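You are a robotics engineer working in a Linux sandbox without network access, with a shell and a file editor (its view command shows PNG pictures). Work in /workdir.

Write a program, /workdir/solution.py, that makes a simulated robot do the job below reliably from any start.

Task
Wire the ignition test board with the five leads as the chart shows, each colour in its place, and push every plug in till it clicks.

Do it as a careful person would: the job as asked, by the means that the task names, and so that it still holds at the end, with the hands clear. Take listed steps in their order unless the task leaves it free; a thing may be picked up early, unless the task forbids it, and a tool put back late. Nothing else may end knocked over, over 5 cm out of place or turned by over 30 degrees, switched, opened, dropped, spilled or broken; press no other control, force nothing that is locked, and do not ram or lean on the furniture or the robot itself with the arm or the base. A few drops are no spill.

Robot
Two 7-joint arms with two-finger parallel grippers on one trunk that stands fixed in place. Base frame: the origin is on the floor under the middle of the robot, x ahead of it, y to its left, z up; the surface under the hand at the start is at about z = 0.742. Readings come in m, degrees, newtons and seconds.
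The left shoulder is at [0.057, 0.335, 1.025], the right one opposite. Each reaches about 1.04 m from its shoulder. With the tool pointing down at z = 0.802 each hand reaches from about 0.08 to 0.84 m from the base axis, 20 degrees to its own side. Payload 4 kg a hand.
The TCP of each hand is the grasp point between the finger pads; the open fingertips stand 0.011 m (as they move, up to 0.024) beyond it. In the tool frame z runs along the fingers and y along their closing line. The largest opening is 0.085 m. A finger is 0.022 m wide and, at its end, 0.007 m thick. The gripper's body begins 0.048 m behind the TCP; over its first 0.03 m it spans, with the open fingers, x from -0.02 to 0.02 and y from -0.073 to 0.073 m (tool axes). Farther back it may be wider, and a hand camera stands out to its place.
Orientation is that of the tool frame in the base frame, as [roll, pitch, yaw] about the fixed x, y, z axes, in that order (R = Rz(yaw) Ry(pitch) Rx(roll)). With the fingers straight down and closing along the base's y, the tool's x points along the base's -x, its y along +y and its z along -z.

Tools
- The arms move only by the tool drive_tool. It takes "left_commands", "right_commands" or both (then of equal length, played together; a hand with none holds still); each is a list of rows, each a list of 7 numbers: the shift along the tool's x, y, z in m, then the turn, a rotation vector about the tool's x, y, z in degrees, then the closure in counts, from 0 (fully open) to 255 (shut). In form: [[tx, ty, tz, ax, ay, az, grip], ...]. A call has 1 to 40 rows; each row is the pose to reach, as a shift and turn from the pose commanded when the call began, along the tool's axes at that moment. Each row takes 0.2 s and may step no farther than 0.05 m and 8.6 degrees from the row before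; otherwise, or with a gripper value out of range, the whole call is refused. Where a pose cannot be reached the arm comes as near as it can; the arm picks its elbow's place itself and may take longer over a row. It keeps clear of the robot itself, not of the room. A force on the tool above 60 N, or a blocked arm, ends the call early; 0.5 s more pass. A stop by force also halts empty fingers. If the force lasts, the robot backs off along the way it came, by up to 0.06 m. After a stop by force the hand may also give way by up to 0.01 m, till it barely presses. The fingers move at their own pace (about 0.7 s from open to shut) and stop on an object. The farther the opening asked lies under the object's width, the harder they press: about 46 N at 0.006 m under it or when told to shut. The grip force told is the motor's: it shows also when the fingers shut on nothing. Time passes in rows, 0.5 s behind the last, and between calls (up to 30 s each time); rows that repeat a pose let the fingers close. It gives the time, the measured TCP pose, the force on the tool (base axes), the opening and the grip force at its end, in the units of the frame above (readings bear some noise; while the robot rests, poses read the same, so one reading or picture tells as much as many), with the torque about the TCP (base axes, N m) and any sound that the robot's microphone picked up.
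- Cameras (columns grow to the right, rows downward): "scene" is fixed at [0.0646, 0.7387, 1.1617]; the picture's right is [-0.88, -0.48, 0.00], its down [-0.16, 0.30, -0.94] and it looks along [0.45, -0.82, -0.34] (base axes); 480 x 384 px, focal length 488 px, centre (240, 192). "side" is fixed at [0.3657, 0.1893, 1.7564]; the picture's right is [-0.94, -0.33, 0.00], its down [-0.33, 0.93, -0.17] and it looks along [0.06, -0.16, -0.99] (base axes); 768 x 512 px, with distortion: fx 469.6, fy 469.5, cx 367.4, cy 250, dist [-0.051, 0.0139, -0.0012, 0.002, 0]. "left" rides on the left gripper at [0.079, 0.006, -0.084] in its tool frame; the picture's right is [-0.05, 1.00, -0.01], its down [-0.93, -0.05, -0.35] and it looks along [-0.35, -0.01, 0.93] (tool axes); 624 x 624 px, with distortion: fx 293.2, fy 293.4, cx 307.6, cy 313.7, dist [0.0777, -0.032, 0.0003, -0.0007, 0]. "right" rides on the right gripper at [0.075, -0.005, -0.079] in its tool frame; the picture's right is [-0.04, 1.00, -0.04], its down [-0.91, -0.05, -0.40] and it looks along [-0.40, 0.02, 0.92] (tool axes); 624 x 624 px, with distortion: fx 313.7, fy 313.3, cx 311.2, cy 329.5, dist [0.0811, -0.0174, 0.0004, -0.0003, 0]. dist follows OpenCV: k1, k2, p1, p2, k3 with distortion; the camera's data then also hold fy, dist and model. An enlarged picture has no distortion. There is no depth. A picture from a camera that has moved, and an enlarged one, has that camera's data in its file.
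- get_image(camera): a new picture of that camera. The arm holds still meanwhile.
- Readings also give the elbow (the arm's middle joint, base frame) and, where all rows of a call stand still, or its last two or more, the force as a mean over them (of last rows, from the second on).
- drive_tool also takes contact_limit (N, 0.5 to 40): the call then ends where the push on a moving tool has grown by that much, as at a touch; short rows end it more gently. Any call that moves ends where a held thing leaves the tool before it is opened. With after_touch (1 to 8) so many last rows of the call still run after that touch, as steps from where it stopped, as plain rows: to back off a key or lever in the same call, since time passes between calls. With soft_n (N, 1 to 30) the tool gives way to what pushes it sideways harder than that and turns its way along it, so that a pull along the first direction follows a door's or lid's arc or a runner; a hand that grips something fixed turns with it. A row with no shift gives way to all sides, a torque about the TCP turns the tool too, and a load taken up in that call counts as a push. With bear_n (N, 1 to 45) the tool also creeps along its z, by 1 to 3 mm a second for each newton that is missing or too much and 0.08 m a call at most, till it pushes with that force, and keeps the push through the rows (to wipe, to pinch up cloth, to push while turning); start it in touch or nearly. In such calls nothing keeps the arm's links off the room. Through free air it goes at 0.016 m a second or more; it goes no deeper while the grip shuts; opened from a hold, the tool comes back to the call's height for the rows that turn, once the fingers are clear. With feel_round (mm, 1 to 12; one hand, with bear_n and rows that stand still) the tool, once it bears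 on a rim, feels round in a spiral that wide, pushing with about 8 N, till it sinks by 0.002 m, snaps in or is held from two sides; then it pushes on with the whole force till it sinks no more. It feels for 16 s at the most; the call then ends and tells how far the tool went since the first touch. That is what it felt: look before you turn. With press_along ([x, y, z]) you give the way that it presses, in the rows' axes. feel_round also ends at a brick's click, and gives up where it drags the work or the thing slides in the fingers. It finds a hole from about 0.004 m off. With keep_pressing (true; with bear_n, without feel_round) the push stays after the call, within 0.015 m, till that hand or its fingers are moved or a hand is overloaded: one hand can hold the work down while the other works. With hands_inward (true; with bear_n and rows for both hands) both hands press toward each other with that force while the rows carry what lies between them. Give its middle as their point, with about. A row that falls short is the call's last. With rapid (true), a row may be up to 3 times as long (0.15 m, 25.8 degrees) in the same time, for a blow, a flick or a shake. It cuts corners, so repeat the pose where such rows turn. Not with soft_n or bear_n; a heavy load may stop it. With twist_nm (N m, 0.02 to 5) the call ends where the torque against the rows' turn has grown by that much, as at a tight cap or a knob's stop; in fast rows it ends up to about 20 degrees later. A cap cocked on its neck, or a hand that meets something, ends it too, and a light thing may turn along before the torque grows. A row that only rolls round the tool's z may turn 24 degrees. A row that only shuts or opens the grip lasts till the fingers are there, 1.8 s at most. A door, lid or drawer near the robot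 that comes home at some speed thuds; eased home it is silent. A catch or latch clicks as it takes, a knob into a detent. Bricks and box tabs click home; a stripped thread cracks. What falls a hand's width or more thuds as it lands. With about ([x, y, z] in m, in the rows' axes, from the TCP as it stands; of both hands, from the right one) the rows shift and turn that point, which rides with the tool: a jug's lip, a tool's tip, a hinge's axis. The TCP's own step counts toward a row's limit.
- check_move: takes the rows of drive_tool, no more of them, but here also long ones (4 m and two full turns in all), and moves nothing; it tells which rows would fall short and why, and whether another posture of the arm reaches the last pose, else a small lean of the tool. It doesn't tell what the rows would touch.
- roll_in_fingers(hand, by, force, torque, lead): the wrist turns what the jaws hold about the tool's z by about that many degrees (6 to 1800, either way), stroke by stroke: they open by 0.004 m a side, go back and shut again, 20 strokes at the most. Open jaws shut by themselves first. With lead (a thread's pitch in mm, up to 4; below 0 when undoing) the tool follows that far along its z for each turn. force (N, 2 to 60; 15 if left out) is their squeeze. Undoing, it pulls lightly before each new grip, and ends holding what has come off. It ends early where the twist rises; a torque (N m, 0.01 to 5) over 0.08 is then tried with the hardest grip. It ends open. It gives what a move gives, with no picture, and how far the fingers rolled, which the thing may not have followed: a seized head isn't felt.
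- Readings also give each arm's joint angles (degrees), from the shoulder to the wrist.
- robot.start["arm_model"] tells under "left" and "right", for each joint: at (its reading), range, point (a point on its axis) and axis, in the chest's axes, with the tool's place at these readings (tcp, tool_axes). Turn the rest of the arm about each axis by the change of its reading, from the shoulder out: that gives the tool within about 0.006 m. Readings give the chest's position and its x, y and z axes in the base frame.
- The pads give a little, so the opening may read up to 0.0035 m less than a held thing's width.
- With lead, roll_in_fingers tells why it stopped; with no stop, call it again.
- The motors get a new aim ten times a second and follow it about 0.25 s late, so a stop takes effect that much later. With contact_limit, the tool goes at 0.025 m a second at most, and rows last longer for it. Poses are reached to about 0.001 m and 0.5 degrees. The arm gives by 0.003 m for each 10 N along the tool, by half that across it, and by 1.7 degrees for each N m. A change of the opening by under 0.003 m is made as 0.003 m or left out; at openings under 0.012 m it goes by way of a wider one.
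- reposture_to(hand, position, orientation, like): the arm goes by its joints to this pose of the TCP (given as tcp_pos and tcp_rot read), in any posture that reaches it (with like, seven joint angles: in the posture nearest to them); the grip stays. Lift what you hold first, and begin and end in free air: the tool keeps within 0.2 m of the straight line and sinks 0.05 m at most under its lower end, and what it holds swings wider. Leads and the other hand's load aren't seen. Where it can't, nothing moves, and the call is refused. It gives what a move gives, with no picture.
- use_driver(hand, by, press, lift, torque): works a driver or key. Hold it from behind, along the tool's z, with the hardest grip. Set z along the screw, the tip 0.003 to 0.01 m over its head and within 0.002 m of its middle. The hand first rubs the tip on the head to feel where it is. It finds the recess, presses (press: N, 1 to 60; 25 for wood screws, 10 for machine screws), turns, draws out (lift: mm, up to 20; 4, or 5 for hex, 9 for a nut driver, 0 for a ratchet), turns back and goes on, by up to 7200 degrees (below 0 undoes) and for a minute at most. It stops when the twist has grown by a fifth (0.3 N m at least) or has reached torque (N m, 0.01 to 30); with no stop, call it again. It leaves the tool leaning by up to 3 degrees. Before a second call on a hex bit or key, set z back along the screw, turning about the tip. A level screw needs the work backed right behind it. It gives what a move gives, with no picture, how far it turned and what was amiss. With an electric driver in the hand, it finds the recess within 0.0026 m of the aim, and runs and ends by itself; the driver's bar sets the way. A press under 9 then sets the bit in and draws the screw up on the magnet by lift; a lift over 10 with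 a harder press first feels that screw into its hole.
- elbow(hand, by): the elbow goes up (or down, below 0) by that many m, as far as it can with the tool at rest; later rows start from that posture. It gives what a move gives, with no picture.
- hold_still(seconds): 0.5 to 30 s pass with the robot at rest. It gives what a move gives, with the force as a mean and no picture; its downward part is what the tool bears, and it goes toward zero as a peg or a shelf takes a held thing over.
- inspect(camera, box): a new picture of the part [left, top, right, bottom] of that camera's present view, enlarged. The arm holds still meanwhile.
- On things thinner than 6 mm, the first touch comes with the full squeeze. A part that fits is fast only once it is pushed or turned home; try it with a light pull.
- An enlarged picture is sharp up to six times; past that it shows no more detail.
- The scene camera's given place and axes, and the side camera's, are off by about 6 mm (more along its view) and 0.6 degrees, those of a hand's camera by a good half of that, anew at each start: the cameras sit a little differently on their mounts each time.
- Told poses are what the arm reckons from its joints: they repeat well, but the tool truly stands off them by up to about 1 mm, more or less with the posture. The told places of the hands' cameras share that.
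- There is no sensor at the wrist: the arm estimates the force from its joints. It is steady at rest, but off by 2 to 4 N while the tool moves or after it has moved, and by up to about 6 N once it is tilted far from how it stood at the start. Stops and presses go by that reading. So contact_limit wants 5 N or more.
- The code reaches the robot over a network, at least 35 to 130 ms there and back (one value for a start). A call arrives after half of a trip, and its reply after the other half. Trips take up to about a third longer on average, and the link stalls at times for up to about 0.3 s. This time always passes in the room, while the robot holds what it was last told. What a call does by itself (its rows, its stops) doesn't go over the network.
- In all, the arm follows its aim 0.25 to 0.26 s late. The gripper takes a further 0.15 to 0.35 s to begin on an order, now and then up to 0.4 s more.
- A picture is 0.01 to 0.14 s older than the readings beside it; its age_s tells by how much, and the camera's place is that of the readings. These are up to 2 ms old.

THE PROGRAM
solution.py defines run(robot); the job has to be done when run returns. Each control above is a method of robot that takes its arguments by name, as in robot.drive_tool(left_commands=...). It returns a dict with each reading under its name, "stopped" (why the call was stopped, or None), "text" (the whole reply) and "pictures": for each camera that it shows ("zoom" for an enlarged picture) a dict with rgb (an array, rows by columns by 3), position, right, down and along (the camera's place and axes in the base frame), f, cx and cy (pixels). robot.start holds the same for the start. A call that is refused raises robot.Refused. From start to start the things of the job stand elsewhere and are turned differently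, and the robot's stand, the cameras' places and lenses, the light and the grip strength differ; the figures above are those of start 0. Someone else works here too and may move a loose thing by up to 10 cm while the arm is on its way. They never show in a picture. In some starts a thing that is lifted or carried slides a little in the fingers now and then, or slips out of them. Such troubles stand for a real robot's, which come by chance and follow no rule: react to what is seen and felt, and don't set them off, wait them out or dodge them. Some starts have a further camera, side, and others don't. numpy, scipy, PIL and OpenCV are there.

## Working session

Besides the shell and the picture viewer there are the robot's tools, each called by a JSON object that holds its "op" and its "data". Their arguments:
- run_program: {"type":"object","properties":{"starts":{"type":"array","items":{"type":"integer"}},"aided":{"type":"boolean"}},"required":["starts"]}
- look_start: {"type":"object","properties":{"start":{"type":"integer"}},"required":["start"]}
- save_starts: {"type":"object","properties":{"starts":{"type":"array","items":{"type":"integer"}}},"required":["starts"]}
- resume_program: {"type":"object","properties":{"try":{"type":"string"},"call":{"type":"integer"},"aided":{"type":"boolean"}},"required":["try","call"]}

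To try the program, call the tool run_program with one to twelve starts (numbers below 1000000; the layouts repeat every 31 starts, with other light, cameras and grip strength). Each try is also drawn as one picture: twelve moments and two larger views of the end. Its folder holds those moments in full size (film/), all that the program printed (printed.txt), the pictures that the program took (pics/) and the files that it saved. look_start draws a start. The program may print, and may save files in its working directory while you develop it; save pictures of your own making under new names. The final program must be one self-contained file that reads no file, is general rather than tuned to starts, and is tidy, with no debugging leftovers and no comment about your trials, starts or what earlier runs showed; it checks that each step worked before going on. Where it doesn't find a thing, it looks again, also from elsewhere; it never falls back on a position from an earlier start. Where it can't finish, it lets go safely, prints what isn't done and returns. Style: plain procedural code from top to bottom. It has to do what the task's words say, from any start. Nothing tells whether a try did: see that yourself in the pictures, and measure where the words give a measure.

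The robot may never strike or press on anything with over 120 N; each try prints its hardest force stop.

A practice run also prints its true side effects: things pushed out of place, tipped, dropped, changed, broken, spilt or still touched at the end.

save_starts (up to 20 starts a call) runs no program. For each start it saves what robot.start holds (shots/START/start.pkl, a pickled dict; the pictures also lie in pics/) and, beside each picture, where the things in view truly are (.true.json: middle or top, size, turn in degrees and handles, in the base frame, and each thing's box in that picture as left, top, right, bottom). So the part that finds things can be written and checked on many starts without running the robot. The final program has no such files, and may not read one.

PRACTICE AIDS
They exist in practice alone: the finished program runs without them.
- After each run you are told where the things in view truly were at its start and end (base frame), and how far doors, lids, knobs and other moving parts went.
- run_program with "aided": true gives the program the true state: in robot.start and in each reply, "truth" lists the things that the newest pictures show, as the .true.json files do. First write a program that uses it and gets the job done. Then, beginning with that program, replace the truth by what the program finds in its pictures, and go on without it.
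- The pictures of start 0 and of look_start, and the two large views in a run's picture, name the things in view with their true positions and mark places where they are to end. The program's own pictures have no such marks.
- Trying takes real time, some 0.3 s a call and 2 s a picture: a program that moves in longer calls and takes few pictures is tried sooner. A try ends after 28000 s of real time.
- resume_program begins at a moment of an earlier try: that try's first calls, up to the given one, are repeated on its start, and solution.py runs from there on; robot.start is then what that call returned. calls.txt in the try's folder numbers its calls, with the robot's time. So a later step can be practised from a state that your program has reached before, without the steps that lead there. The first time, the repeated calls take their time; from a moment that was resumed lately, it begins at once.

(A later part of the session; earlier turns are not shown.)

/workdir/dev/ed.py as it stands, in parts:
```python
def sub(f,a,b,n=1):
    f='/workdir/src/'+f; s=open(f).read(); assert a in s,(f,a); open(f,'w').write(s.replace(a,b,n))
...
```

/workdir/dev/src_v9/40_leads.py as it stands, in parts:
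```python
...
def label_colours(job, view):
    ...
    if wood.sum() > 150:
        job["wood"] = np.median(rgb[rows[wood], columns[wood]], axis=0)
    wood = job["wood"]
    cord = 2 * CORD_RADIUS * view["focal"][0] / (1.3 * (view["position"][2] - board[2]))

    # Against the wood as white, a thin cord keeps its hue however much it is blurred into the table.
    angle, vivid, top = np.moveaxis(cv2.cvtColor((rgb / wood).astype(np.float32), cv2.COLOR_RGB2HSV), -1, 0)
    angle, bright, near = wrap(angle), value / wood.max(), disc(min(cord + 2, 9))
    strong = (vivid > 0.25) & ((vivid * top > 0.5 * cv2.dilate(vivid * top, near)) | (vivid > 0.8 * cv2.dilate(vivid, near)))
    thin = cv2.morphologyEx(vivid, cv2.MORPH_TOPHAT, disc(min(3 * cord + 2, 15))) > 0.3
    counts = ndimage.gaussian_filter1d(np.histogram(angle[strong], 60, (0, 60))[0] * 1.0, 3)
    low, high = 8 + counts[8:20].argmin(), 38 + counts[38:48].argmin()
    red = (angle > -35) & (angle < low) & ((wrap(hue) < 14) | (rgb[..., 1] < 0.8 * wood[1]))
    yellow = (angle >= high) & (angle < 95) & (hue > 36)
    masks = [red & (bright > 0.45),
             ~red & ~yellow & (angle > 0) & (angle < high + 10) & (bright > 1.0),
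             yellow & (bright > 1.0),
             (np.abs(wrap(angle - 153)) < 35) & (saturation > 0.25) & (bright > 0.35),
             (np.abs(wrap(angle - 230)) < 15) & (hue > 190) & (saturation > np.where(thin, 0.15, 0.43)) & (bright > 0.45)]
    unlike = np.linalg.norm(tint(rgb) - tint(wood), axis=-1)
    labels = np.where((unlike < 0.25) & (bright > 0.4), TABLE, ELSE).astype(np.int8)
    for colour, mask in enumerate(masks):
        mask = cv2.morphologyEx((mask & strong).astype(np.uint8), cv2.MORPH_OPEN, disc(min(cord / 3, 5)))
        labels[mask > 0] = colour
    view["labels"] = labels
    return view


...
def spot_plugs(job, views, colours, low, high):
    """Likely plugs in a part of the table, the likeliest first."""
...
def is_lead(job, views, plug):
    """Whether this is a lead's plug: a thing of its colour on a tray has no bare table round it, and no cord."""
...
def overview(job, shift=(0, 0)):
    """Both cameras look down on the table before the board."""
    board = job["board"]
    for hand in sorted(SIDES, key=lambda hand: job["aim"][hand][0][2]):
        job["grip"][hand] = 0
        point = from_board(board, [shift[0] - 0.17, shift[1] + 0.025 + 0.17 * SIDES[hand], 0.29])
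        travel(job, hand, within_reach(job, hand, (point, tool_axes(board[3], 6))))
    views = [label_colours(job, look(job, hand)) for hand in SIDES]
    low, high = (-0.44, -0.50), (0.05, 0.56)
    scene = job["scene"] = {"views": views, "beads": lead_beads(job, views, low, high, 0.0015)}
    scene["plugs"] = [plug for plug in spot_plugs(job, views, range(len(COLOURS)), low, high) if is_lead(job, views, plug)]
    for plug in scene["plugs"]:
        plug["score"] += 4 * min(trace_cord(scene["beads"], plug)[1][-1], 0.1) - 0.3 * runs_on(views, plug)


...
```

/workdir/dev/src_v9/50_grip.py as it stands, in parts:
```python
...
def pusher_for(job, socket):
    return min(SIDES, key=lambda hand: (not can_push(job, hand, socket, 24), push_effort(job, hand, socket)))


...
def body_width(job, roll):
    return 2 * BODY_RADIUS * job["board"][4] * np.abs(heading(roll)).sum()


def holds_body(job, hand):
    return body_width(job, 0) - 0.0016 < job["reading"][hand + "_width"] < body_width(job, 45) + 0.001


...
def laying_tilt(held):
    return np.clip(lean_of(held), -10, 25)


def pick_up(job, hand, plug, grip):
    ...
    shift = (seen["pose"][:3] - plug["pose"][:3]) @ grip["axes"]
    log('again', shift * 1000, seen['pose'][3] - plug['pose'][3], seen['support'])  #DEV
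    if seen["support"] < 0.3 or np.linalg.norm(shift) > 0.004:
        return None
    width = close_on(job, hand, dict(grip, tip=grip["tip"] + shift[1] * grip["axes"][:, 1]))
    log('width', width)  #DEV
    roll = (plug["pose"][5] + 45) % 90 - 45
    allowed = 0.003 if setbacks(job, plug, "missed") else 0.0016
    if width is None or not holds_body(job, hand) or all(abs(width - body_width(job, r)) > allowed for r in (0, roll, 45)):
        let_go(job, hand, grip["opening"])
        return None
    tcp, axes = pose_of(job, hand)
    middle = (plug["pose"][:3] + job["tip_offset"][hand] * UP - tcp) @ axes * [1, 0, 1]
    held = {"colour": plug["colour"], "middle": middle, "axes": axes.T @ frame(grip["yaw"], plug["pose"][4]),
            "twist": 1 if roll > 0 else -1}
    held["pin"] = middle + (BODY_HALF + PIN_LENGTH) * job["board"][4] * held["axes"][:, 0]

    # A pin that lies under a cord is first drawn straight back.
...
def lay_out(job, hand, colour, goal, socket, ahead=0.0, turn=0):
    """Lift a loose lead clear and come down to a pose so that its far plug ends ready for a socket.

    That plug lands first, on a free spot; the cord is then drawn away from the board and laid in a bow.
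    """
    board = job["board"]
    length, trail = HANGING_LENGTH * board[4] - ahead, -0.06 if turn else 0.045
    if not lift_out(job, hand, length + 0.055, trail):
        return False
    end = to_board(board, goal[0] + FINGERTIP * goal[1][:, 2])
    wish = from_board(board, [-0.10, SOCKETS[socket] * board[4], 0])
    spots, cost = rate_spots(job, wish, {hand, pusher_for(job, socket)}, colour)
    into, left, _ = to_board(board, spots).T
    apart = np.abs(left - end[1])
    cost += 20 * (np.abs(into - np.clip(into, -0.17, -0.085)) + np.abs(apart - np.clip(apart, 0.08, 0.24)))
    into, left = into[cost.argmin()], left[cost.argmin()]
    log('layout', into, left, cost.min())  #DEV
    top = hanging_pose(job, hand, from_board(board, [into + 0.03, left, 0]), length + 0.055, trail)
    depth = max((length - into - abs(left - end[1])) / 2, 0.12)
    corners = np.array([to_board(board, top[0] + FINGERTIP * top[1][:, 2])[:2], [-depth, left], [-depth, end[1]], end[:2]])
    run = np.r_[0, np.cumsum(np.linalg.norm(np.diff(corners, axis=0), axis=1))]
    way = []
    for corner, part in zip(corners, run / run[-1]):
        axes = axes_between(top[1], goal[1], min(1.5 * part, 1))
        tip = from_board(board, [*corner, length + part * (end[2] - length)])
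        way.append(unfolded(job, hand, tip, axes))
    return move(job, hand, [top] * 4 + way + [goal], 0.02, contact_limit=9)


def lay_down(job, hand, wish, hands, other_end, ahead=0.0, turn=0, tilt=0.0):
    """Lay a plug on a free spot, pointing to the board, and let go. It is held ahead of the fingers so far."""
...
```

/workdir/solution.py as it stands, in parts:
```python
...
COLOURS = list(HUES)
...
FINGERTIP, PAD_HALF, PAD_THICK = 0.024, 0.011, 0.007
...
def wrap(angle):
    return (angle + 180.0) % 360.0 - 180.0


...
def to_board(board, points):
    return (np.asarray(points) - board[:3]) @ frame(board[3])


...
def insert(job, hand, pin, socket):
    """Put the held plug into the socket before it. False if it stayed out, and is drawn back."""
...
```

View /workdir/runs/050_start166/film.png

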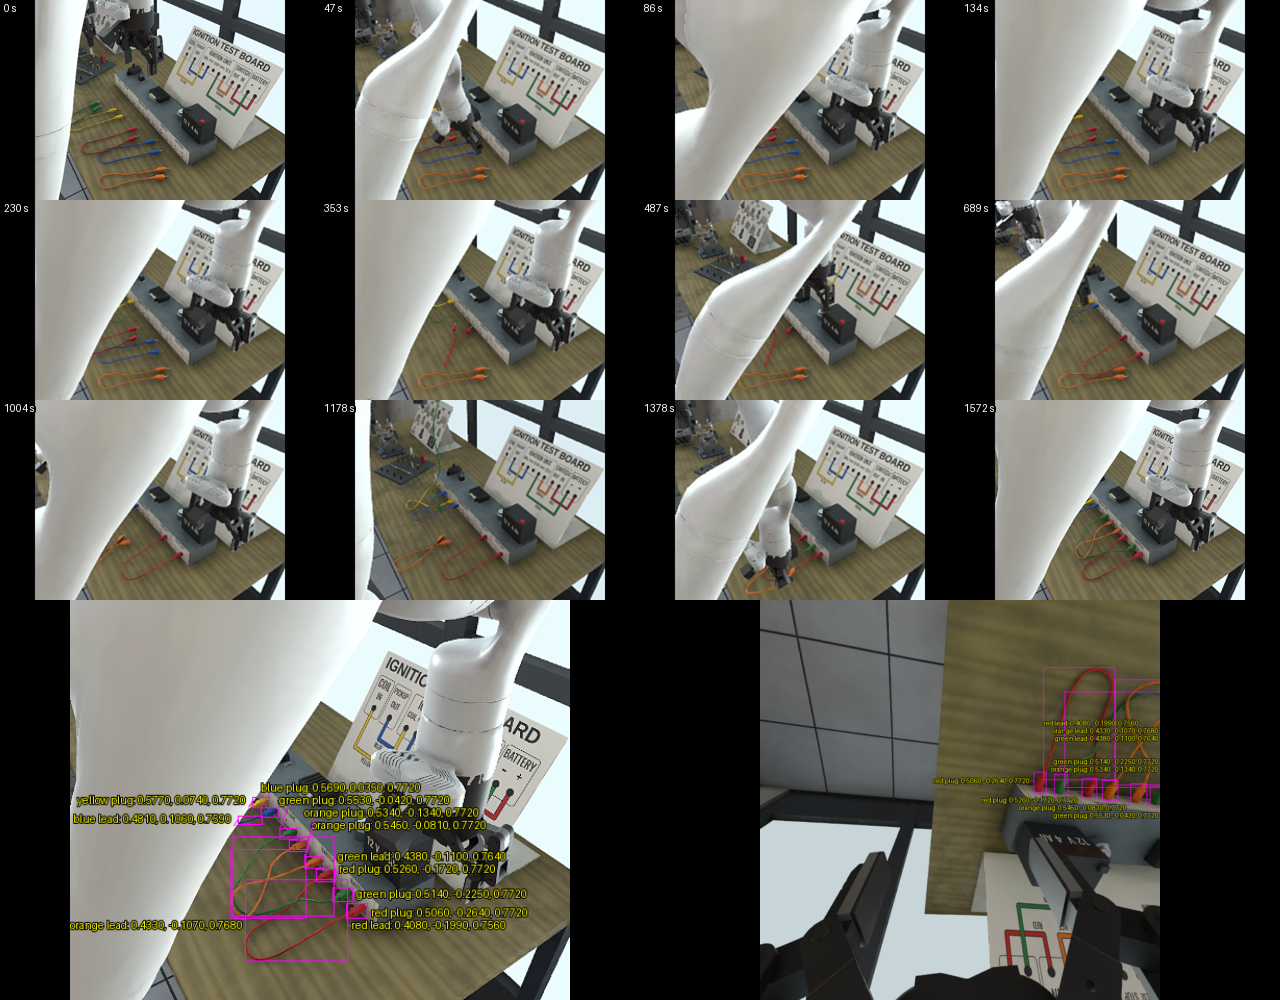

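```bash
cd /workdir && cat src/60_insert.py src/90_main.py | grep -v '#DEV$'
```

```text
# ---------------------------------------------------------------- plugging in

def pin_pose(job, held, socket, offset):
    """The hand's pose with the plug square to the board and its pin's end offset from a socket."""
    board = job["board"]
    axes = tool_axes(board[3], lean_of(held))
    return socket_points(board)[socket] + frame(board[3]) @ offset - axes @ held["pin"], axes


def sits_well(job, held):
    """Whether the plug can go home as it is held, before the fingers meet the board."""
    corner = np.array([-PAD_HALF, 0, FINGERTIP])
    free = (held["pin"] - corner) @ held["axes"][:, 0] - PIN_LENGTH * job["board"][4]
    return 2 < lean_of(held) < 33 and free > 0 and held["middle"][2] < FINGERTIP + 0.002


def look_at_held(job, hand, held):
    tcp, axes = pose_of(job, hand)
    return look_at(job, hand, tcp + axes @ (held["middle"] + held["pin"]) / 2, 0.039)


def locate_socket(job, hand, held, socket):
    """Bring the pin before a socket, placing the board by what this hand sees. Gives the last picture."""
    camera_side = job["camera"][hand]["mount"][0][1] + job["correction"][hand][0]
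    board = np.r_[job["board"][:2], job["table"], job["board"][3:]]
    sightings = []
    for offset, near in (([-0.04, 0.02, 0.11], False), ([-0.035, 0.38 * camera_side, 0.01], True),
                         ([-0.012, 0.3 * camera_side, 0], True)):
        caution = {"contact_limit": 6} if near and not sightings else {}
        arrived = move(job, hand, [pin_pose(job, held, socket, offset)], 0.015, **caution)
        view = look_at_held(job, hand, held) if near else look_at(job, hand, socket_points(board)[socket], 0.11)
        sightings += [seen for seen in match_holes(view, job["board"], 0.004 if sightings else 0.008)
                      if seen[2] not in job["seated"]]
        if sightings:
            job["board"] = fit_board(board, sightings, np.array([0.005, 0.005, 0.0008, 0.5, 0]))
        elif near:
            return None
    return view if arrived and any(seen[2] == socket for seen in sightings) else None


def holding_poses(job, hand, socket):
    """Poses in which this hand's shut fingers stand on the front of the board's top, near a socket first."""
    board = job["board"]
    pusher = cKDTree(hand_at(insertion_pose(job, socket, 4)))
    stances = []
    for tilt, turn in itertools.product((14, 22, 30, 38, 46), (45, 65, 85, 30)):
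        axes = tool_axes(board[3] - turn * SIDES[hand], tilt)
        tcp = PAD_HALF * np.sin(np.radians(tilt)) * UP - FINGERTIP * axes[:, 2]
        stances.append((tcp, axes, hand_at((tcp, axes), 0)))
    lefts = np.arange(*CASE[:, 1] + [0.015, -0.015], 0.007)
    offered = []
    for left in sorted(lefts, key=lambda left: abs(left - SOCKETS[socket] - 0.045 * SIDES[hand])):
        if any(abs(left - other) < 0.03 for other in offered) or len(offered) > 5:
            continue
        for into, (tcp, axes, outside) in itertools.product((0.032, 0.026, 0.02), stances):
            spot = from_board(board, board[4] * np.array([into, left, CASE[1, 2]]))
            if (stretch(job, hand, (spot + tcp + 0.03 * UP, axes)) < WRIST_REACH - 0.025
                    and board_clearance(job, spot + outside, PARTS) > 0.005
                    and pusher.query(spot + outside - 0.008 * heading(board[3]))[0].min() > 0.015):
                offered.append(left)
                yield spot + tcp, axes
                break


def touch_board(job, hand, socket):
    """Set this hand's shut fingers on the board, beside a socket. They hold it only if they felt its top."""
    job["grip"][hand] = 255
    for point, axes in holding_poses(job, hand, socket):
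        if travel(job, hand, (point + 0.03 * UP, axes)):
            stopped = not drive(job, hand, [(point - 0.008 * UP, axes)], 0.003, contact_limit=6)
            if pose_of(job, hand)[0][2] < point[2] + 0.005:
                job["hold"] = 1 if stopped or pose_of(job, hand)[0][2] > point[2] - 0.004 else 0
                return


def hold_board(job, hand, force):
    """If this hand is on the board, it keeps pressing it down and toward the robot, at least so hard."""
    if not 0 < job["hold"] < force:
        return
    job["hold"] = force
    for rows in (3, 3, 2):
        way = -heading(job["board"][3], HOLD_SLOPE) @ job["aim"][hand][1]
        if drive(job, hand, [job["aim"][hand]] * rows, bear_n=force, keep_pressing=True,
                 press_along=way.tolist()) or job["knocked"]:
            break


def pin_place(job, hand, pin, socket):
    """Where the pin's end is from a socket's mouth: (in, to the left, up)."""
    tcp, axes = pose_of(job, hand)
    return (tcp + axes @ pin - socket_points(job["board"])[socket]) @ frame(job["board"][3])


def popped(job):
    return "pop" in job["heard"]


def clicked(job):
    return ("snap" in job["heard"] or "click" in job["heard"]) and not popped(job)


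def ease_off(job, hand, idle, **options):
    """Lessen the push on the plug to a few newtons, without ever pulling on it."""
    inward = heading(job["board"][3])
    point, axes = job["aim"][hand]
    strains = [point - pose_of(job, hand)[0], (idle - force_of(job, hand)) / PUSH_STIFFNESS]
    excess = max((strains @ inward).min() - 4 / PUSH_STIFFNESS, 0)
    drive(job, hand, [(point - part * excess * inward, axes) for part in (0.5, 1, 1)], 0.05, **options)


def stop_pushing(job, hand, idle):
    """Ease the push on the plug. A hand that holds the board comes off it in step with that."""
    helper = OTHER[hand]
    if not job["hold"]:
        ease_off(job, hand, idle)
        return
    point, axes = job["aim"][helper]
    away = heading(job["board"][3], HOLD_SLOPE) * job["hold"] / HOLD_STIFFNESS
    rows = [row_to((point, axes), (point + shift, axes), 255)
            for shift in (0.7 * away, away + 0.015 * UP, away + 0.04 * UP)]
    ease_off(job, hand, idle, **{helper + "_commands": rows})
    job["hold"], job["aim"][helper] = 0, pose_of(job, helper)


def feel_for_hole(job, hand, pin, idle):
    """Feel round on the socket's rim till the pin sinks in, then set the plug square and free of strain."""
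    ease_off(job, hand, idle)
    square = job["aim"][hand][1]
    drive(job, hand, [job["aim"][hand]] * 6, bear_n=9, feel_round=4,
          press_along=(heading(job["board"][3]) @ square).tolist())
    tcp, axes = pose_of(job, hand)
    job["aim"][hand] = tcp + (idle - force_of(job, hand)) / PUSH_STIFFNESS, axes
    drive(job, hand, [(tcp + (axes - square) @ pin, square)])


def push(job, hand, pin, socket, idle):
    """Push on stroke by stroke, rocking a tight plug a little, till it clicks or goes no farther."""
    inward, across, _ = frame(job["board"][3]).T
    for _ in range(24):
        force, depth, home = (idle - force_of(job, hand)) @ inward, pin_place(job, hand, pin, socket)[0], clicked(job)
        if force > (18 if home else 46 if depth > PAST_RIM else 24) or depth > PAST_SEAT:
            return
        if force > 18:
            hold_board(job, OTHER[hand], FIRM_HOLD)
        point, axes = job["aim"][hand]
        stroke = []
        for pitch in (0, 1.5, 3, 1.5, 0, -1.5, 0.25) if force > 19 else (0.25,):
            turned = Rotation.from_rotvec(-pitch * across, degrees=True).as_matrix() @ axes
            stroke.append((point + (axes - turned) @ pin + 0.0027 * inward + 0.0003 * UP, turned))
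        if job["knocked"] or not drive(job, hand, stroke, 0.0015) or home:
            return


def enter(job, hand, pin, socket):
    """Set the pin into a socket's mouth. Gives the force read before, or None if the hand was knocked aside."""
    inward = heading(job["board"][3])
    trim(job, hand, socket_points(job["board"])[socket] - 0.003 * inward, pin, 0.0005)
    idle = force_of(job, hand)
    point, axes = job["aim"][hand]
    drive(job, hand, [(point + 0.011 * inward, axes)], 0.0015, contact_limit=10)
    place = pin_place(job, hand, pin, socket)
    return idle if place[0] > -0.005 and np.linalg.norm(place[1:]) < 0.005 else None


def push_home(job, hand, pin, socket, idle):
    """Push a plug on till it clicks. Where the board gives way, the other hand comes and holds it."""
    inward, helper = heading(job["board"][3]), OTHER[hand]
    job["heard"], job["knocked"] = "", False
    if job["slides"] > 3 or socket in job["seated"]:
        touch_board(job, helper, socket)
    for least in (ON_RIM, PAST_RIM, PAST_RIM):
        hold_board(job, helper, FIRM_HOLD if socket in job["seated"] else LIGHT_HOLD)
        if socket not in job["seated"] and pin_place(job, hand, pin, socket)[0] < least and not job["knocked"]:
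            feel_for_hole(job, hand, pin, idle)
        push(job, hand, pin, socket, idle)
        force, depth = (idle - force_of(job, hand)) @ inward, pin_place(job, hand, pin, socket)[0]
        gives_way = depth > PAST_SEAT and force > 4 and job["hold"] < FIRM_HOLD
        if clicked(job) or job["knocked"] or depth > PAST_RIM and not gives_way:
            break
        if gives_way:
            job["slides"], job["board_in_doubt"] = job["slides"] + (2 if force < 14 else 1), True
            job["board"][:3] += (depth - PIN_LENGTH / 2) * inward
            hold_board(job, helper, FIRM_HOLD)
            if not job["hold"]:
                ease_off(job, hand, idle)
                touch_board(job, helper, socket)
            if not job["hold"]:
                break
    stop_pushing(job, hand, idle)
    if clicked(job):
        job["home"].add(socket)
    job["board_in_doubt"] |= not clicked(job) or job["knocked"] or pin_place(job, hand, pin, socket)[0] > PAST_SEAT


def insert(job, hand, pin, socket):
    """Put the held plug into the socket before it. False if it stayed out, and is drawn back."""
    idle = enter(job, hand, pin, socket)
    if idle is not None:
        push_home(job, hand, pin, socket, idle)
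        is_in = PAST_RIM < pin_place(job, hand, pin, socket)[0] < PAST_SEAT
        if clicked(job) or is_in and not popped(job) and not job["knocked"]:
            return True
    job["board_in_doubt"] = True
    point, axes = job["aim"][hand]
    return not drive(job, hand, [(point - 0.025 * heading(job["board"][3]), axes)], 0.003, contact_limit=8)


def has_slid(job, hand, view, held):
    """Whether the plug sits otherwise in the fingers than it did."""
    seen = fit_held(job, label_colours(job, view), held, with_pin=False)
    tcp, axes = view["tool"]
    pins = tcp + [held["pin"], seen["pin"]] @ axes.T
    slid = np.linalg.norm(np.diff(project(view, pins), axis=0)) / pixels_per_metre(view, pins[0])
    return slid > 0.0012 or not holds_body(job, hand)


def plug_in(job, hand, held, socket, other_end):
    """Take the held plug to a socket and push it in, or else lay it down. The hand ends empty."""
    standoff = [-0.085, 0, 0.035]
    goal = pin_pose(job, held, socket, standoff)
    far_socket = sum(job["chart"][COLOURS[held["colour"]]]) - socket
    arrived = (other_end is None and lay_out(job, hand, held["colour"], goal, far_socket)
               or carry(job, hand, goal, other_end))
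    for _ in range(3):
        seen = arrived and not job["board_in_doubt"] and held_plug(job, hand, held)
        if not seen or not sits_well(job, seen):
            break
        held = seen
        view = locate_socket(job, hand, held, socket)
        if view is None:
            job["board_in_doubt"] = True
            break
        if not has_slid(job, hand, view, held):
            move(job, hand, [pin_pose(job, held, socket, [-0.003, 0, 0])])
            if insert(job, hand, held["pin"], socket):
                job["seated"][socket] = held["colour"]
                let_go(job, hand, then=0)
                rest(job, OTHER[hand])
                return
        rest(job, OTHER[hand])
        arrived = move(job, hand, [pin_pose(job, held, socket, standoff)], 0.015)
    if job["reading"][hand + "_width"] > 0.001:
        lay_down(job, hand, pin_pose(job, held, socket, standoff)[0], [hand], other_end, tilt=laying_tilt(held))
    else:
        let_go(job, hand)


def press_in(job, socket, middle):
    """Push again on a plug that stands out of its socket, holding its body or, in turn, its tail."""
    board, hand = job["board"], pusher_for(job, socket)
    inward = heading(board[3])
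    job["presses"][socket] += 1
    back = 0.004 if job["presses"][socket] % 2 else BODY_HALF * board[4] + PAD_HALF + 0.002
    rest(job, OTHER[hand])
    for tilt in (24, 33, 14):
        grip = {"tip": middle - back * inward - 0.007 * UP, "axes": tool_axes(board[3], tilt), "opening": 0.025}
        if hover(job, hand, grip):
            if (close_on(job, hand, grip) or 0) > 0.003:
                tcp, axes = pose_of(job, hand)
                pin = (middle + (BODY_HALF + PIN_LENGTH) * board[4] * inward - tcp) @ axes
                push_home(job, hand, pin, socket, force_of(job, hand))
            let_go(job, hand, then=0)
            rest(job, OTHER[hand])
            return


def seated_plug(job, hand, socket):
    """The middle of the plug in a socket as this hand's camera sees it, or None."""
    board = job["board"]
    inward = heading(board[3])
    middle = socket_points(board)[socket] - BODY_HALF * board[4] * inward
    view = label_colours(job, look_at(job, hand, middle, 0.04))

    def doubts(pose):
        return np.r_[(pose[:3] - middle) @ frame(board[3]) / [0.01, 0.003, 0.0003],
                     (pose[3:] - [board[3], 0, 20]) / [2, 1, 40]]

    guesses = [{"colour": job["seated"][socket], "pose": np.r_[middle + depth * inward, board[3], 0, roll]}
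               for depth in (0, -0.006, 0.006) for roll in (0, 45)]
    best = max((fit_plug(job, [view], guess, doubts, with_pin=False) for guess in guesses),
               key=lambda fit: fit["support"])
    return best["pose"][:3] if best["support"] > 0.3 else None


def seated_plugs(job):
    """The middles of the plugs that are seen in their sockets."""
    board, middles = job["board"], {}
    for hand, side in SIDES.items():
        rest(job, OTHER[hand])
        job["grip"][hand] = 0
        pose = from_board(board, [-0.06, 0.02 + 0.135 * side, 0.18]), tool_axes(board[3], 8)
        travel(job, hand, within_reach(job, hand, pose))
        for socket in job["seated"]:
            if (SOCKETS[socket] - 0.02) * side > 0:
                middles[socket] = seated_plug(job, hand, socket)
    return {socket: middle for socket, middle in middles.items() if middle is not None}


def standing_out(board, middle):
    return -to_board(board, middle)[0] - BODY_HALF * board[4]


def board_by_plugs(job, middles):
    """The board whose face fits the row of the latched plugs."""
    def changed(change):
        return job["board"] + np.r_[0.004 * change[0] * heading(job["board"][3]), change[1], 0]

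    def misses(change):
        return np.r_[[1000 * standing_out(changed(change), middles[socket])
                      for socket in job["home"] & set(middles)], change]

    return changed(least_squares(misses, [0, 0], loss="soft_l1").x)


def check_seats(job):
    """Look at each plug in the board, and press on those that stand out of the row or never clicked."""
    for _ in range(3):
        middles = seated_plugs(job)
        row = board_by_plugs(job, middles)
        if len(middles) < 4 or np.abs(socket_points(row) - socket_points(job["board"])).max() < 0.004:
            break
        job["board"] = row
    if len(job["seated"]) - len(middles) > 2:
        job["board_in_doubt"] = True
        return
    job["seated"] = {socket: job["seated"][socket] for socket in middles}
    allowed = {socket: min(0.0007 * presses, 0.002) for socket, presses in enumerate(job["presses"]) if presses}
    allowed.update({socket: 0.0035 for socket in job["home"]})
    job["home"] = {socket for socket, middle in middles.items() if standing_out(row, middle) < allowed.get(socket, -1)}
    for socket in unlatched(job):
        press_in(job, socket, middles[socket])


def unlatched(job):
    """The sockets whose plugs are in, but still want pressing."""
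    return [socket for socket in job["seated"] if socket not in job["home"] and job["presses"][socket] < 6]


# ---------------------------------------------------------------- the job

def begin(robot):
    start = robot.start
    job = {"robot": robot, "reading": start, "heard": "", "aim": {}, "camera": {}, "shoulder": {},
           "grip": {hand: 0 for hand in SIDES}, "correction": {hand: np.zeros(6) for hand in SIDES},
           "tip_offset": {hand: 0.0 for hand in SIDES}, "wood": np.array([120.0, 100.0, 70.0]),
           "seated": {}, "home": set(), "presses": [0] * len(SOCKETS), "setbacks": [],
           "hold": 0, "slides": 0, "knocked": False, "board_in_doubt": False}
    for hand in SIDES:
        tcp, axes = job["aim"][hand] = pose_of(job, hand)
        view = job["camera"][hand] = look(job, hand)
        view["mount"] = (view["told"][0] - tcp) @ axes, view["told"][1] @ axes
        job["shoulder"][hand] = np.add(start["chest position"], start["arm_model"][hand]["point"][1])
    return job


def prepare(job):
    """Calibrate the cameras, find the board and read its chart. Gives what went wrong, if anything."""
    for hand in SIDES:
        reset_posture(job, hand)
    for hand in SIDES:
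        for yaw in (30, -30, 0):
            if calibrate(job, hand):
                break
            travel(job, hand, (rest_pose(hand)[0], tool_axes(yaw, -15)))
    if not find_board(job):
        return "the board's sockets were not found"
    job["chart"] = read_chart(job)
    if job["chart"] is None:
        return "the chart could not be read"
    overview(job)
    for hand in SIDES:
        feel_table(job, hand)
    return None


def free_sockets(job, colour):
    return [socket for socket in job["chart"][COLOURS[colour]] if socket not in job["seated"]]


def note_setback(job, plug, kind):
    job["setbacks"].append((plug["colour"], plug["pose"][:2], kind))


def setbacks(job, plug, kind):
    """How often this has gone wrong with a plug where it now lies."""
    return sum(colour == plug["colour"] and what == kind and np.linalg.norm(place - plug["pose"][:2]) < 0.009
               for colour, place, what in job["setbacks"])


def loose_plugs(job, colour):
    plugs = [plug for plug in job["scene"]["plugs"] if plug["colour"] == colour
             and not is_seated(job, plug) and setbacks(job, plug, "unseen") < 2]
    plugs.sort(key=lambda plug: 0.4 * setbacks(job, plug, "unseen") - plug["score"])
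    return plugs[:len(free_sockets(job, colour))]


def seated_end(job, colour):
    """The plug of this lead that is in the board already, or None."""
    board = job["board"]
    middles = socket_points(board) - BODY_HALF * board[4] * heading(board[3])
    return next(({"colour": colour, "pose": np.r_[middles[socket], board[3], 0, 0]}
                 for socket, seated in job["seated"].items() if seated == colour), None)


def best_move(job, colour):
    """The easiest way to take a plug of this lead to one of its sockets: (cost, plug, socket, hand)."""
    moves = []
    for plug in loose_plugs(job, colour):
        for socket in free_sockets(job, colour):
            for hand in SIDES:
                grip = plan_grip(job, hand, plug, job["scene"]["beads"], socket, 0)
                cost = 0 if grip else 9
                grip = grip or plan_grip(job, hand, plug, job["scene"]["beads"], None, 0)
                cost += min(grip["cost"], 4 + grip["cost"] / 30) if grip else 9
                cost += 4 * setbacks(job, plug, "blocked") + 2 * setbacks(job, plug, "missed")
                cost += 12 * np.linalg.norm(plug["pose"][:3] - socket_points(job["board"])[socket])
                cost += 3 * np.linalg.norm(plug["pose"][:3] - job["shoulder"][hand])
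                cost += push_effort(job, hand, socket)
                moves.append((cost, plug, socket, hand))
    return min(moves, key=lambda move: move[0], default=(40, None, None, None))


def hindrance(job, colour):
    """How much this lead, once plugged in, would be in the way: a wide bow leaves room inside it."""
    board = job["board"]
    ends = SOCKETS[job["chart"][COLOURS[colour]]] * board[4]
    cost = -15 * np.ptp(ends)
    for other in set(range(len(COLOURS))) - {colour}:
        places = [to_board(board, plug["pose"][:3]) for plug in loose_plugs(job, other)]
        cost += 0.7 * sum(into > -0.2 and np.abs(ends - left).min() < 0.035 for into, left, _ in places) ** 2
    return cost


def work_on(job, colour):
    """One go at a lead: seat a plug of it, or make one easier to grip."""
    _, plug, socket, hand = best_move(job, colour)
    seated = seated_end(job, colour)
    other_end = seated["pose"][:3] if seated else None
    if plug is None:
        end = seated or cord_end(job, colour)
        if end:
            draw_clear(job, end, free_sockets(job, colour)[0], other_end, from_far_end=True)
        return
    seen = measure_plug(job, hand, plug)
    if seen is None:
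        note_setback(job, plug, "unseen")
        return
    pin = from_plug(seen["pose"], [BODY_HALF + PIN_LENGTH / 2, 0, 0])
    for own in free_sockets(job, colour):
        if np.linalg.norm(pin - socket_points(job["board"])[own]) < 0.012:
            job["seated"][own] = colour
            return
    for target in (socket, None):
        grip = plan_grip(job, hand, seen, job["scene"]["beads"], target)
        if grip and grip["blocked"] < 3 + 8 * max(setbacks(job, plug, "blocked") - 1, 0) \
                and setbacks(job, plug, "missed") % 3 < 2:
            held = pick_up(job, hand, seen, grip)
            if held is None:
                note_setback(job, plug, "missed")
            elif target is not None:
                plug_in(job, hand, held, socket, other_end)
            elif seated:
                lay_down(job, hand, seen["pose"][:3], {hand, pusher_for(job, socket)}, other_end, tilt=laying_tilt(held))
            else:
                spread_out(job, hand, colour, socket, tilt=laying_tilt(held))
            return
    note_setback(job, plug, "missed" if setbacks(job, plug, "missed") % 3 == 2 else "blocked")
    if best_move(job, colour)[1] is plug or setbacks(job, plug, "blocked") != 1:
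        draw_clear(job, seen, socket, other_end)


def wire(job):
    """Work on the leads, one after the other, till all plugs are seen to be home."""
    goes = np.zeros(len(COLOURS))
    shifts = [(0, 0), (0, 0), (-0.04, 0.07), (0.04, -0.07)]
    fruitless = most = lost = 0
    for _ in range(60):
        disturbed = job["board_in_doubt"] or job["knocked"] or popped(job)
        if disturbed:
            job["heard"], job["knocked"] = "", False
            lost = 0 if find_board(job) else lost + 1
        if lost > 2:
            return
        if disturbed and job["seated"] or unlatched(job) or len(job["seated"]) == 2 * len(COLOURS):
            check_seats(job)
        if unlatched(job) or job["board_in_doubt"]:
            continue
        unfinished = [colour for colour in range(len(COLOURS)) if free_sockets(job, colour)]
        if not unfinished or fruitless > 15:
            return
        overview(job, shifts[fruitless % len(shifts)])
        if not disturbed and not board_stands(job):
            job["board_in_doubt"] = True
            continue
        colour = min(unfinished, key=lambda colour: best_move(job, colour)[0] / 2 + hindrance(job, colour)
                     + 20 * len(free_sockets(job, colour)) + goes[colour] ** 2)
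        work_on(job, colour)
        job["board"][2] = job["table"]
        fruitless, goes[colour] = (0, 0) if len(job["seated"]) > most else (fruitless + 1, goes[colour] + 1)
        most = max(len(job["seated"]), most)


def run(robot):
    job = begin(robot)
    trouble = prepare(job)
    if trouble is None:
        wire(job)
    for hand in sorted(SIDES, key=lambda hand: job["aim"][hand][0][2]):
        job["grip"][hand] = 0
        rest(job, hand)
    if trouble:
        print(f"Not done: no lead is plugged in, because {trouble}.")
        return
    for colour, sockets in job["chart"].items():
        for socket in set(sockets) - job["home"]:
            print(f"Not done: the {colour} lead is not home in socket {socket + 1} from the left.")
    print(f"{len(job['home'])} of {2 * len(COLOURS)} plugs are home.")
```

```bash
cd /workdir && sed -n 268,273p src/50_grip.py && sed -n 342,346p src/50_grip.py && python3 - <<'E'
import sys; sys.path.insert(0,'dev')
from ed import *
sub('40_leads.py','''    strong = (vivid > 0.25) & ((vivid * top > 0.5 * cv2.dilate(vivid * top, near)) | (vivid > 0.8 * cv2.dilate(vivid, near)))
''','''    strong = (vivid > 0.25) & ((vivid * top > 0.5 * cv2.dilate(vivid * top, near))
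                               | (vivid > 0.8 * cv2.dilate(vivid, near)))
''')
sub('40_leads.py','''             (np.abs(wrap(angle - 230)) < 15) & (hue > 190) & (saturation > np.where(thin, 0.15, 0.43)) & (bright > 0.45)]
''','''             (np.abs(wrap(angle - 230)) < 15) & (hue > 190) & (bright > 0.45)
             & (saturation > np.where(thin, 0.15, 0.43))]
''')
sub('40_leads.py','''    scene["plugs"] = [plug for plug in spot_plugs(job, views, range(len(COLOURS)), low, high) if is_lead(job, views, plug)]
''','''    scene["plugs"] = [plug for plug in spot_plugs(job, views, range(len(COLOURS)), low, high)
                      if is_lead(job, views, plug)]
''')
sub('50_grip.py','''    if width is None or not holds_body(job, hand) or all(abs(width - body_width(job, r)) > allowed for r in (0, roll, 45)):
''','''    if (width is None or not holds_body(job, hand)
            or all(abs(width - body_width(job, r)) > allowed for r in (0, roll, 45))):
''')
sub('50_grip.py','''    corners = np.array([to_board(board, top[0] + FINGERTIP * top[1][:, 2])[:2], [-depth, left], [-depth, end[1]], end[:2]])
''','''    corners = np.array([to_board(board, top[0] + FINGERTIP * top[1][:, 2])[:2],
                        [-depth, left], [-depth, end[1]], end[:2]])
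''')
sub('90_main.py','''                lay_down(job, hand, seen["pose"][:3], {hand, pusher_for(job, socket)}, other_end, tilt=laying_tilt(held))
''','''                lay_down(job, hand, seen["pose"][:3], {hand, pusher_for(job, socket)}, other_end,
                         tilt=laying_tilt(held))
''')
E
./build.sh final && awk 'length>120' solution.py | wc -l && rm -rf dev/src_v10 && cp -r src dev/src_v10 && cp solution.py dev/solution_v10.py && md5sum solution.py
```

```text
    log('width', width)  #DEV
    roll = (plug["pose"][5] + 45) % 90 - 45
    allowed = 0.003 if setbacks(job, plug, "missed") else 0.0016
    if width is None or not holds_body(job, hand) or all(abs(width - body_width(job, r)) > allowed for r in (0, roll, 45)):
        let_go(job, hand, grip["opening"])
        return None
    top = hanging_pose(job, hand, from_board(board, [into + 0.03, left, 0]), length + 0.055, trail)
    depth = max((length - into - abs(left - end[1])) / 2, 0.12)
    corners = np.array([to_board(board, top[0] + FINGERTIP * top[1][:, 2])[:2], [-depth, left], [-depth, end[1]], end[:2]])
    run = np.r_[0, np.cumsum(np.linalg.norm(np.diff(corners, axis=0), axis=1))]
    way = []
0
89a1daa7df626e1d8250f694fdf133bc  solution.py
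```

{"op": "run_program", "data": {"starts": [16,17,18,19,20]}}

```text
start 16: the program ran to its end; ended at 1760 s after 1029 calls; force stops 0; side effects: none; picture: runs/051_start16/film.png
truly, at the start (base frame, m): red lead middle [0.394, -0.041, 0.733]; red plug middle [0.499, -0.084, 0.736], turned -109.0 degrees; red plug middle [0.489, -0.103, 0.736], turned -113.0 degrees; orange lead middle [0.314, -0.338, 0.732]; orange plug middle [0.375, -0.27, 0.736], turned -82.0 degrees; orange plug middle [0.451, -0.322, 0.736], turned -68.0 degrees; green lead middle [0.451, 0.181, 0.732]; green plug middle [0.563, 0.213, 0.736], turned -87.0 degrees; green plug middle [0.566, 0.161, 0.736], turned -87.0 degrees; blue lead middle [0.398, -0.172, 0.732]; blue plug middle [0.517, -0.161, 0.736], turned -90.0 degrees; blue plug middle [0.506, -0.193, 0.736], turned -90.0 degrees; yellow lead middle [0.475, 0.136, 0.735]; yellow plug middle [0.534, 0.03, 0.736], turned -167.0 degrees; yellow plug middle [0.504, 0.038, 0.736], turned -138.0 degrees; ignition test board middle [0.641, -0.17, 0.807], turned -97.0 degrees
truly, at the end (base frame, m): red lead middle [0.583, -0.386, 0.742]; red plug middle [0.69, -0.34, 0.759], turned -86.0 degrees; red plug middle [0.697, -0.431, 0.759], turned -86.0 degrees; orange lead middle [0.581, -0.287, 0.745]; orange plug middle [0.689, -0.301, 0.759], turned -87.0 degrees; orange plug middle [0.685, -0.248, 0.759], turned -86.0 degrees; green lead middle [0.6, -0.306, 0.747]; green plug middle [0.694, -0.392, 0.759], turned -87.0 degrees; green plug middle [0.683, -0.21, 0.759], turned -86.0 degrees; blue lead middle [0.569, -0.079, 0.756]; blue plug middle [0.677, -0.132, 0.759], turned -87.0 degrees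; blue plug middle [0.671, -0.027, 0.759], turned 85.0 degrees; yellow lead middle [0.574, -0.029, 0.742]; yellow plug middle [0.675, -0.094, 0.759], turned -87.0 degrees; yellow plug middle [0.666, 0.041, 0.759], turned -86.0 degrees; dowel sleeve middle [0.441, 0.438, 0.747], turned -126.0 degrees
10 of 10 plugs are home.

start 17: the program ran to its end; ended at 1029 s after 575 calls; force stops 0; side effects: none; picture: runs/051_start17/film.png
truly, at the start (base frame, m): red lead middle [0.452, -0.034, 0.746]; red plug middle [0.539, 0.044, 0.75], turned -47.0 degrees; red plug middle [0.555, 0.011, 0.75], turned -65.0 degrees; orange lead middle [0.455, -0.243, 0.746]; orange plug middle [0.574, -0.242, 0.75], turned -126.0 degrees; orange plug middle [0.537, -0.341, 0.75], turned -123.0 degrees; green lead middle [0.503, 0.25, 0.746]; green plug middle [0.614, 0.308, 0.75], turned -70.0 degrees; green plug middle [0.616, 0.229, 0.75], turned -80.0 degrees; blue lead middle [0.417, -0.093, 0.747]; blue plug middle [0.551, -0.078, 0.75], turned -98.0 degrees; blue plug middle [0.497, -0.167, 0.75], turned -97.0 degrees; yellow lead middle [0.44, 0.205, 0.747]; yellow plug middle [0.516, 0.14, 0.75], turned -140.0 degrees; yellow plug middle [0.555, 0.168, 0.75], turned -128.0 degrees; long head nut middle [0.658, 0.478, 0.767], turned -132.0 degrees
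truly, at the end (base frame, m): red lead middle [0.5, -0.169, 0.76]; red plug middle [0.594, -0.23, 0.774], turned -106.0 degrees; red plug middle [0.608, -0.137, 0.774], turned -98.0 degrees; orange lead middle [0.506, -0.068, 0.758]; orange plug middle [0.622, -0.043, 0.774], turned -99.0 degrees; orange plug middle [0.614, -0.097, 0.774], turned -98.0 degrees; green lead middle [0.511, -0.08, 0.757]; green plug middle [0.628, -0.004, 0.774], turned -98.0 degrees; green plug middle [0.6, -0.191, 0.774], turned -99.0 degrees; blue lead middle [0.544, 0.148, 0.768]; blue plug middle [0.64, 0.075, 0.774], turned -99.0 degrees; blue plug middle [0.656, 0.183, 0.773], turned 78.0 degrees; yellow lead middle [0.563, 0.197, 0.758]; yellow plug middle [0.646, 0.114, 0.774], turned -99.0 degrees; yellow plug middle [0.667, 0.251, 0.774], turned -98.0 degrees; dowel sleeve middle [0.576, 0.552, 0.761], turned -132.0 degrees
10 of 10 plugs are home.

start 18: the program ran to its end; ended at 2065 s after 1163 calls; force stops 0; side effects: none; picture: runs/051_start18/film.png
truly, at the start (base frame, m): red lead middle [0.507, -0.05, 0.737]; red plug middle [0.599, 0.038, 0.74], turned -52.0 degrees; red plug middle [0.615, -0.042, 0.74], turned -58.0 degrees; orange lead middle [0.5, -0.269, 0.737]; orange plug middle [0.602, -0.197, 0.74], turned -66.0 degrees; orange plug middle [0.611, -0.322, 0.74], turned -123.0 degrees; green lead middle [0.597, 0.242, 0.738]; green plug middle [0.696, 0.296, 0.74], turned -66.0 degrees; green plug middle [0.663, 0.322, 0.74], turned -17.0 degrees; blue lead middle [0.552, -0.125, 0.737]; blue plug middle [0.645, -0.036, 0.74], turned -37.0 degrees; blue plug middle [0.664, -0.163, 0.74], turned -87.0 degrees; yellow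 lead middle [0.422, 0.083, 0.737]; yellow plug middle [0.534, 0.063, 0.74], turned -120.0 degrees; yellow plug middle [0.527, 0.047, 0.74], turned -97.0 degrees; long head nut middle [0.521, 0.414, 0.758], turned -82.0 degrees
truly, at the end (base frame, m): red lead middle [0.636, -0.26, 0.747]; red plug middle [0.735, -0.193, 0.763], turned -77.0 degrees; red plug middle [0.754, -0.281, 0.763], turned -77.0 degrees; orange lead middle [0.617, -0.154, 0.746]; orange plug middle [0.725, -0.157, 0.763], turned -77.0 degrees; orange plug middle [0.715, -0.106, 0.763], turned -77.0 degrees; green lead middle [0.683, -0.171, 0.765]; green plug middle [0.747, -0.244, 0.763], turned 103.0 degrees; green plug middle [0.706, -0.069, 0.763], turned -77.0 degrees; blue lead middle [0.58, 0.034, 0.747]; blue plug middle [0.689, 0.005, 0.763], turned -77.0 degrees; blue plug middle [0.664, 0.106, 0.763], turned -77.0 degrees; yellow lead middle [0.564, 0.096, 0.762]; yellow plug middle [0.649, 0.171, 0.763], turned -77.0 degrees; yellow plug middle [0.68, 0.042, 0.762], turned 24.0 degrees; head washer middle [0.463, 0.406, 0.753], turned -82.0 degrees
10 of 10 plugs are home.

start 19: the program ran to its end; ended at 1106 s after 691 calls; force stops 1, the hardest at 84 N; side effects: none; picture: runs/051_start19/film.png
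truly, at the start (base frame, m): red lead middle [0.421, -0.158, 0.742]; red plug middle [0.531, -0.139, 0.746], turned -82.0 degrees; red plug middle [0.528, -0.207, 0.746], turned -127.0 degrees; orange lead middle [0.385, -0.387, 0.742]; orange plug middle [0.449, -0.303, 0.746], turned -65.0 degrees; orange plug middle [0.524, -0.388, 0.746], turned -88.0 degrees; green lead middle [0.526, 0.168, 0.742]; green plug middle [0.603, 0.22, 0.746], turned -84.0 degrees; green plug middle [0.649, 0.195, 0.746], turned -90.0 degrees; blue lead middle [0.348, -0.246, 0.742]; blue plug middle [0.467, -0.198, 0.746], turned -51.0 degrees; blue plug middle [0.436, -0.248, 0.746], turned -92.0 degrees; yellow lead middle [0.41, 0.046, 0.743]; yellow plug middle [0.484, -0.01, 0.746], turned -138.0 degrees; yellow plug middle [0.526, 0.008, 0.746], turned -125.0 degrees; ignition test board middle [0.675, -0.186, 0.816], turned -99.0 degrees
truly, at the end (base frame, m): red lead middle [0.561, -0.363, 0.751]; red plug middle [0.651, -0.425, 0.768], turned -102.0 degrees; red plug middle [0.67, -0.337, 0.768], turned -102.0 degrees; orange lead middle [0.582, -0.251, 0.75]; orange plug middle [0.678, -0.299, 0.769], turned -103.0 degrees; orange plug middle [0.689, -0.248, 0.769], turned -102.0 degrees; green lead middle [0.598, -0.294, 0.764]; green plug middle [0.659, -0.388, 0.768], turned -102.0 degrees; green plug middle [0.698, -0.211, 0.769], turned -102.0 degrees; blue lead middle [0.633, -0.061, 0.753]; blue plug middle [0.714, -0.136, 0.768], turned -103.0 degrees; blue plug middle [0.736, -0.033, 0.768], turned -102.0 degrees; yellow lead middle [0.645, -0.015, 0.751]; yellow plug middle [0.722, -0.098, 0.768], turned -103.0 degrees; yellow plug middle [0.751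, 0.032, 0.768], turned -102.0 degrees; dowel sleeve middle [0.449, 0.4, 0.757], turned -71.0 degrees
10 of 10 plugs are home.

start 20: the program ran to its end; ended at 1137 s after 629 calls; force stops 0; side effects: none; picture: runs/051_start20/film.png
truly, at the start (base frame, m): red lead middle [0.383, -0.018, 0.747]; red plug middle [0.493, 0.017, 0.751], turned -73.0 degrees; red plug middle [0.499, -0.039, 0.751], turned -83.0 degrees; orange lead middle [0.386, -0.246, 0.747]; orange plug middle [0.493, -0.225, 0.751], turned -108.0 degrees; orange plug middle [0.504, -0.298, 0.751], turned -88.0 degrees; green lead middle [0.465, 0.34, 0.747]; green plug middle [0.571, 0.289, 0.751], turned -131.0 degrees; green plug middle [0.557, 0.277, 0.751], turned -119.0 degrees; blue lead middle [0.408, -0.147, 0.747]; blue plug middle [0.49, -0.127, 0.751], turned -113.0 degrees; blue plug middle [0.538, -0.163, 0.751], turned -117.0 degrees; yellow lead middle [0.473, 0.194, 0.747]; yellow plug middle [0.537, 0.156, 0.751], turned 177.0 degrees; yellow plug middle [0.555, 0.085, 0.751], turned -141.0 degrees; ignition test board middle [0.655, 0.002, 0.826], turned -95.0 degrees
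truly, at the end (base frame, m): red lead middle [0.463, -0.19, 0.757]; red plug middle [0.561, -0.253, 0.775], turned -95.0 degrees; red plug middle [0.569, -0.156, 0.775], turned -94.0 degrees; orange lead middle [0.461, -0.078, 0.757]; orange plug middle [0.575, -0.059, 0.775], turned -95.0 degrees; orange plug middle [0.572, -0.115, 0.775], turned -94.0 degrees; green lead middle [0.476, -0.1, 0.767]; green plug middle [0.579, -0.018, 0.775], turned 165.0 degrees; green plug middle [0.564, -0.212, 0.775], turned 85.0 degrees; blue lead middle [0.48, 0.115, 0.758]; blue plug middle [0.595, 0.176, 0.775], turned -94.0 degrees; blue plug middle [0.586, 0.064, 0.775], turned -95.0 degrees; yellow lead middle [0.486, 0.178, 0.757]; yellow plug middle [0.601, 0.248, 0.775], turned -95.0 degrees; yellow plug middle [0.589, 0.105, 0.775], turned -95.0 degrees; long head nut middle [0.465, 0.476, 0.768], turned -106.0 degrees
10 of 10 plugs are home.
```

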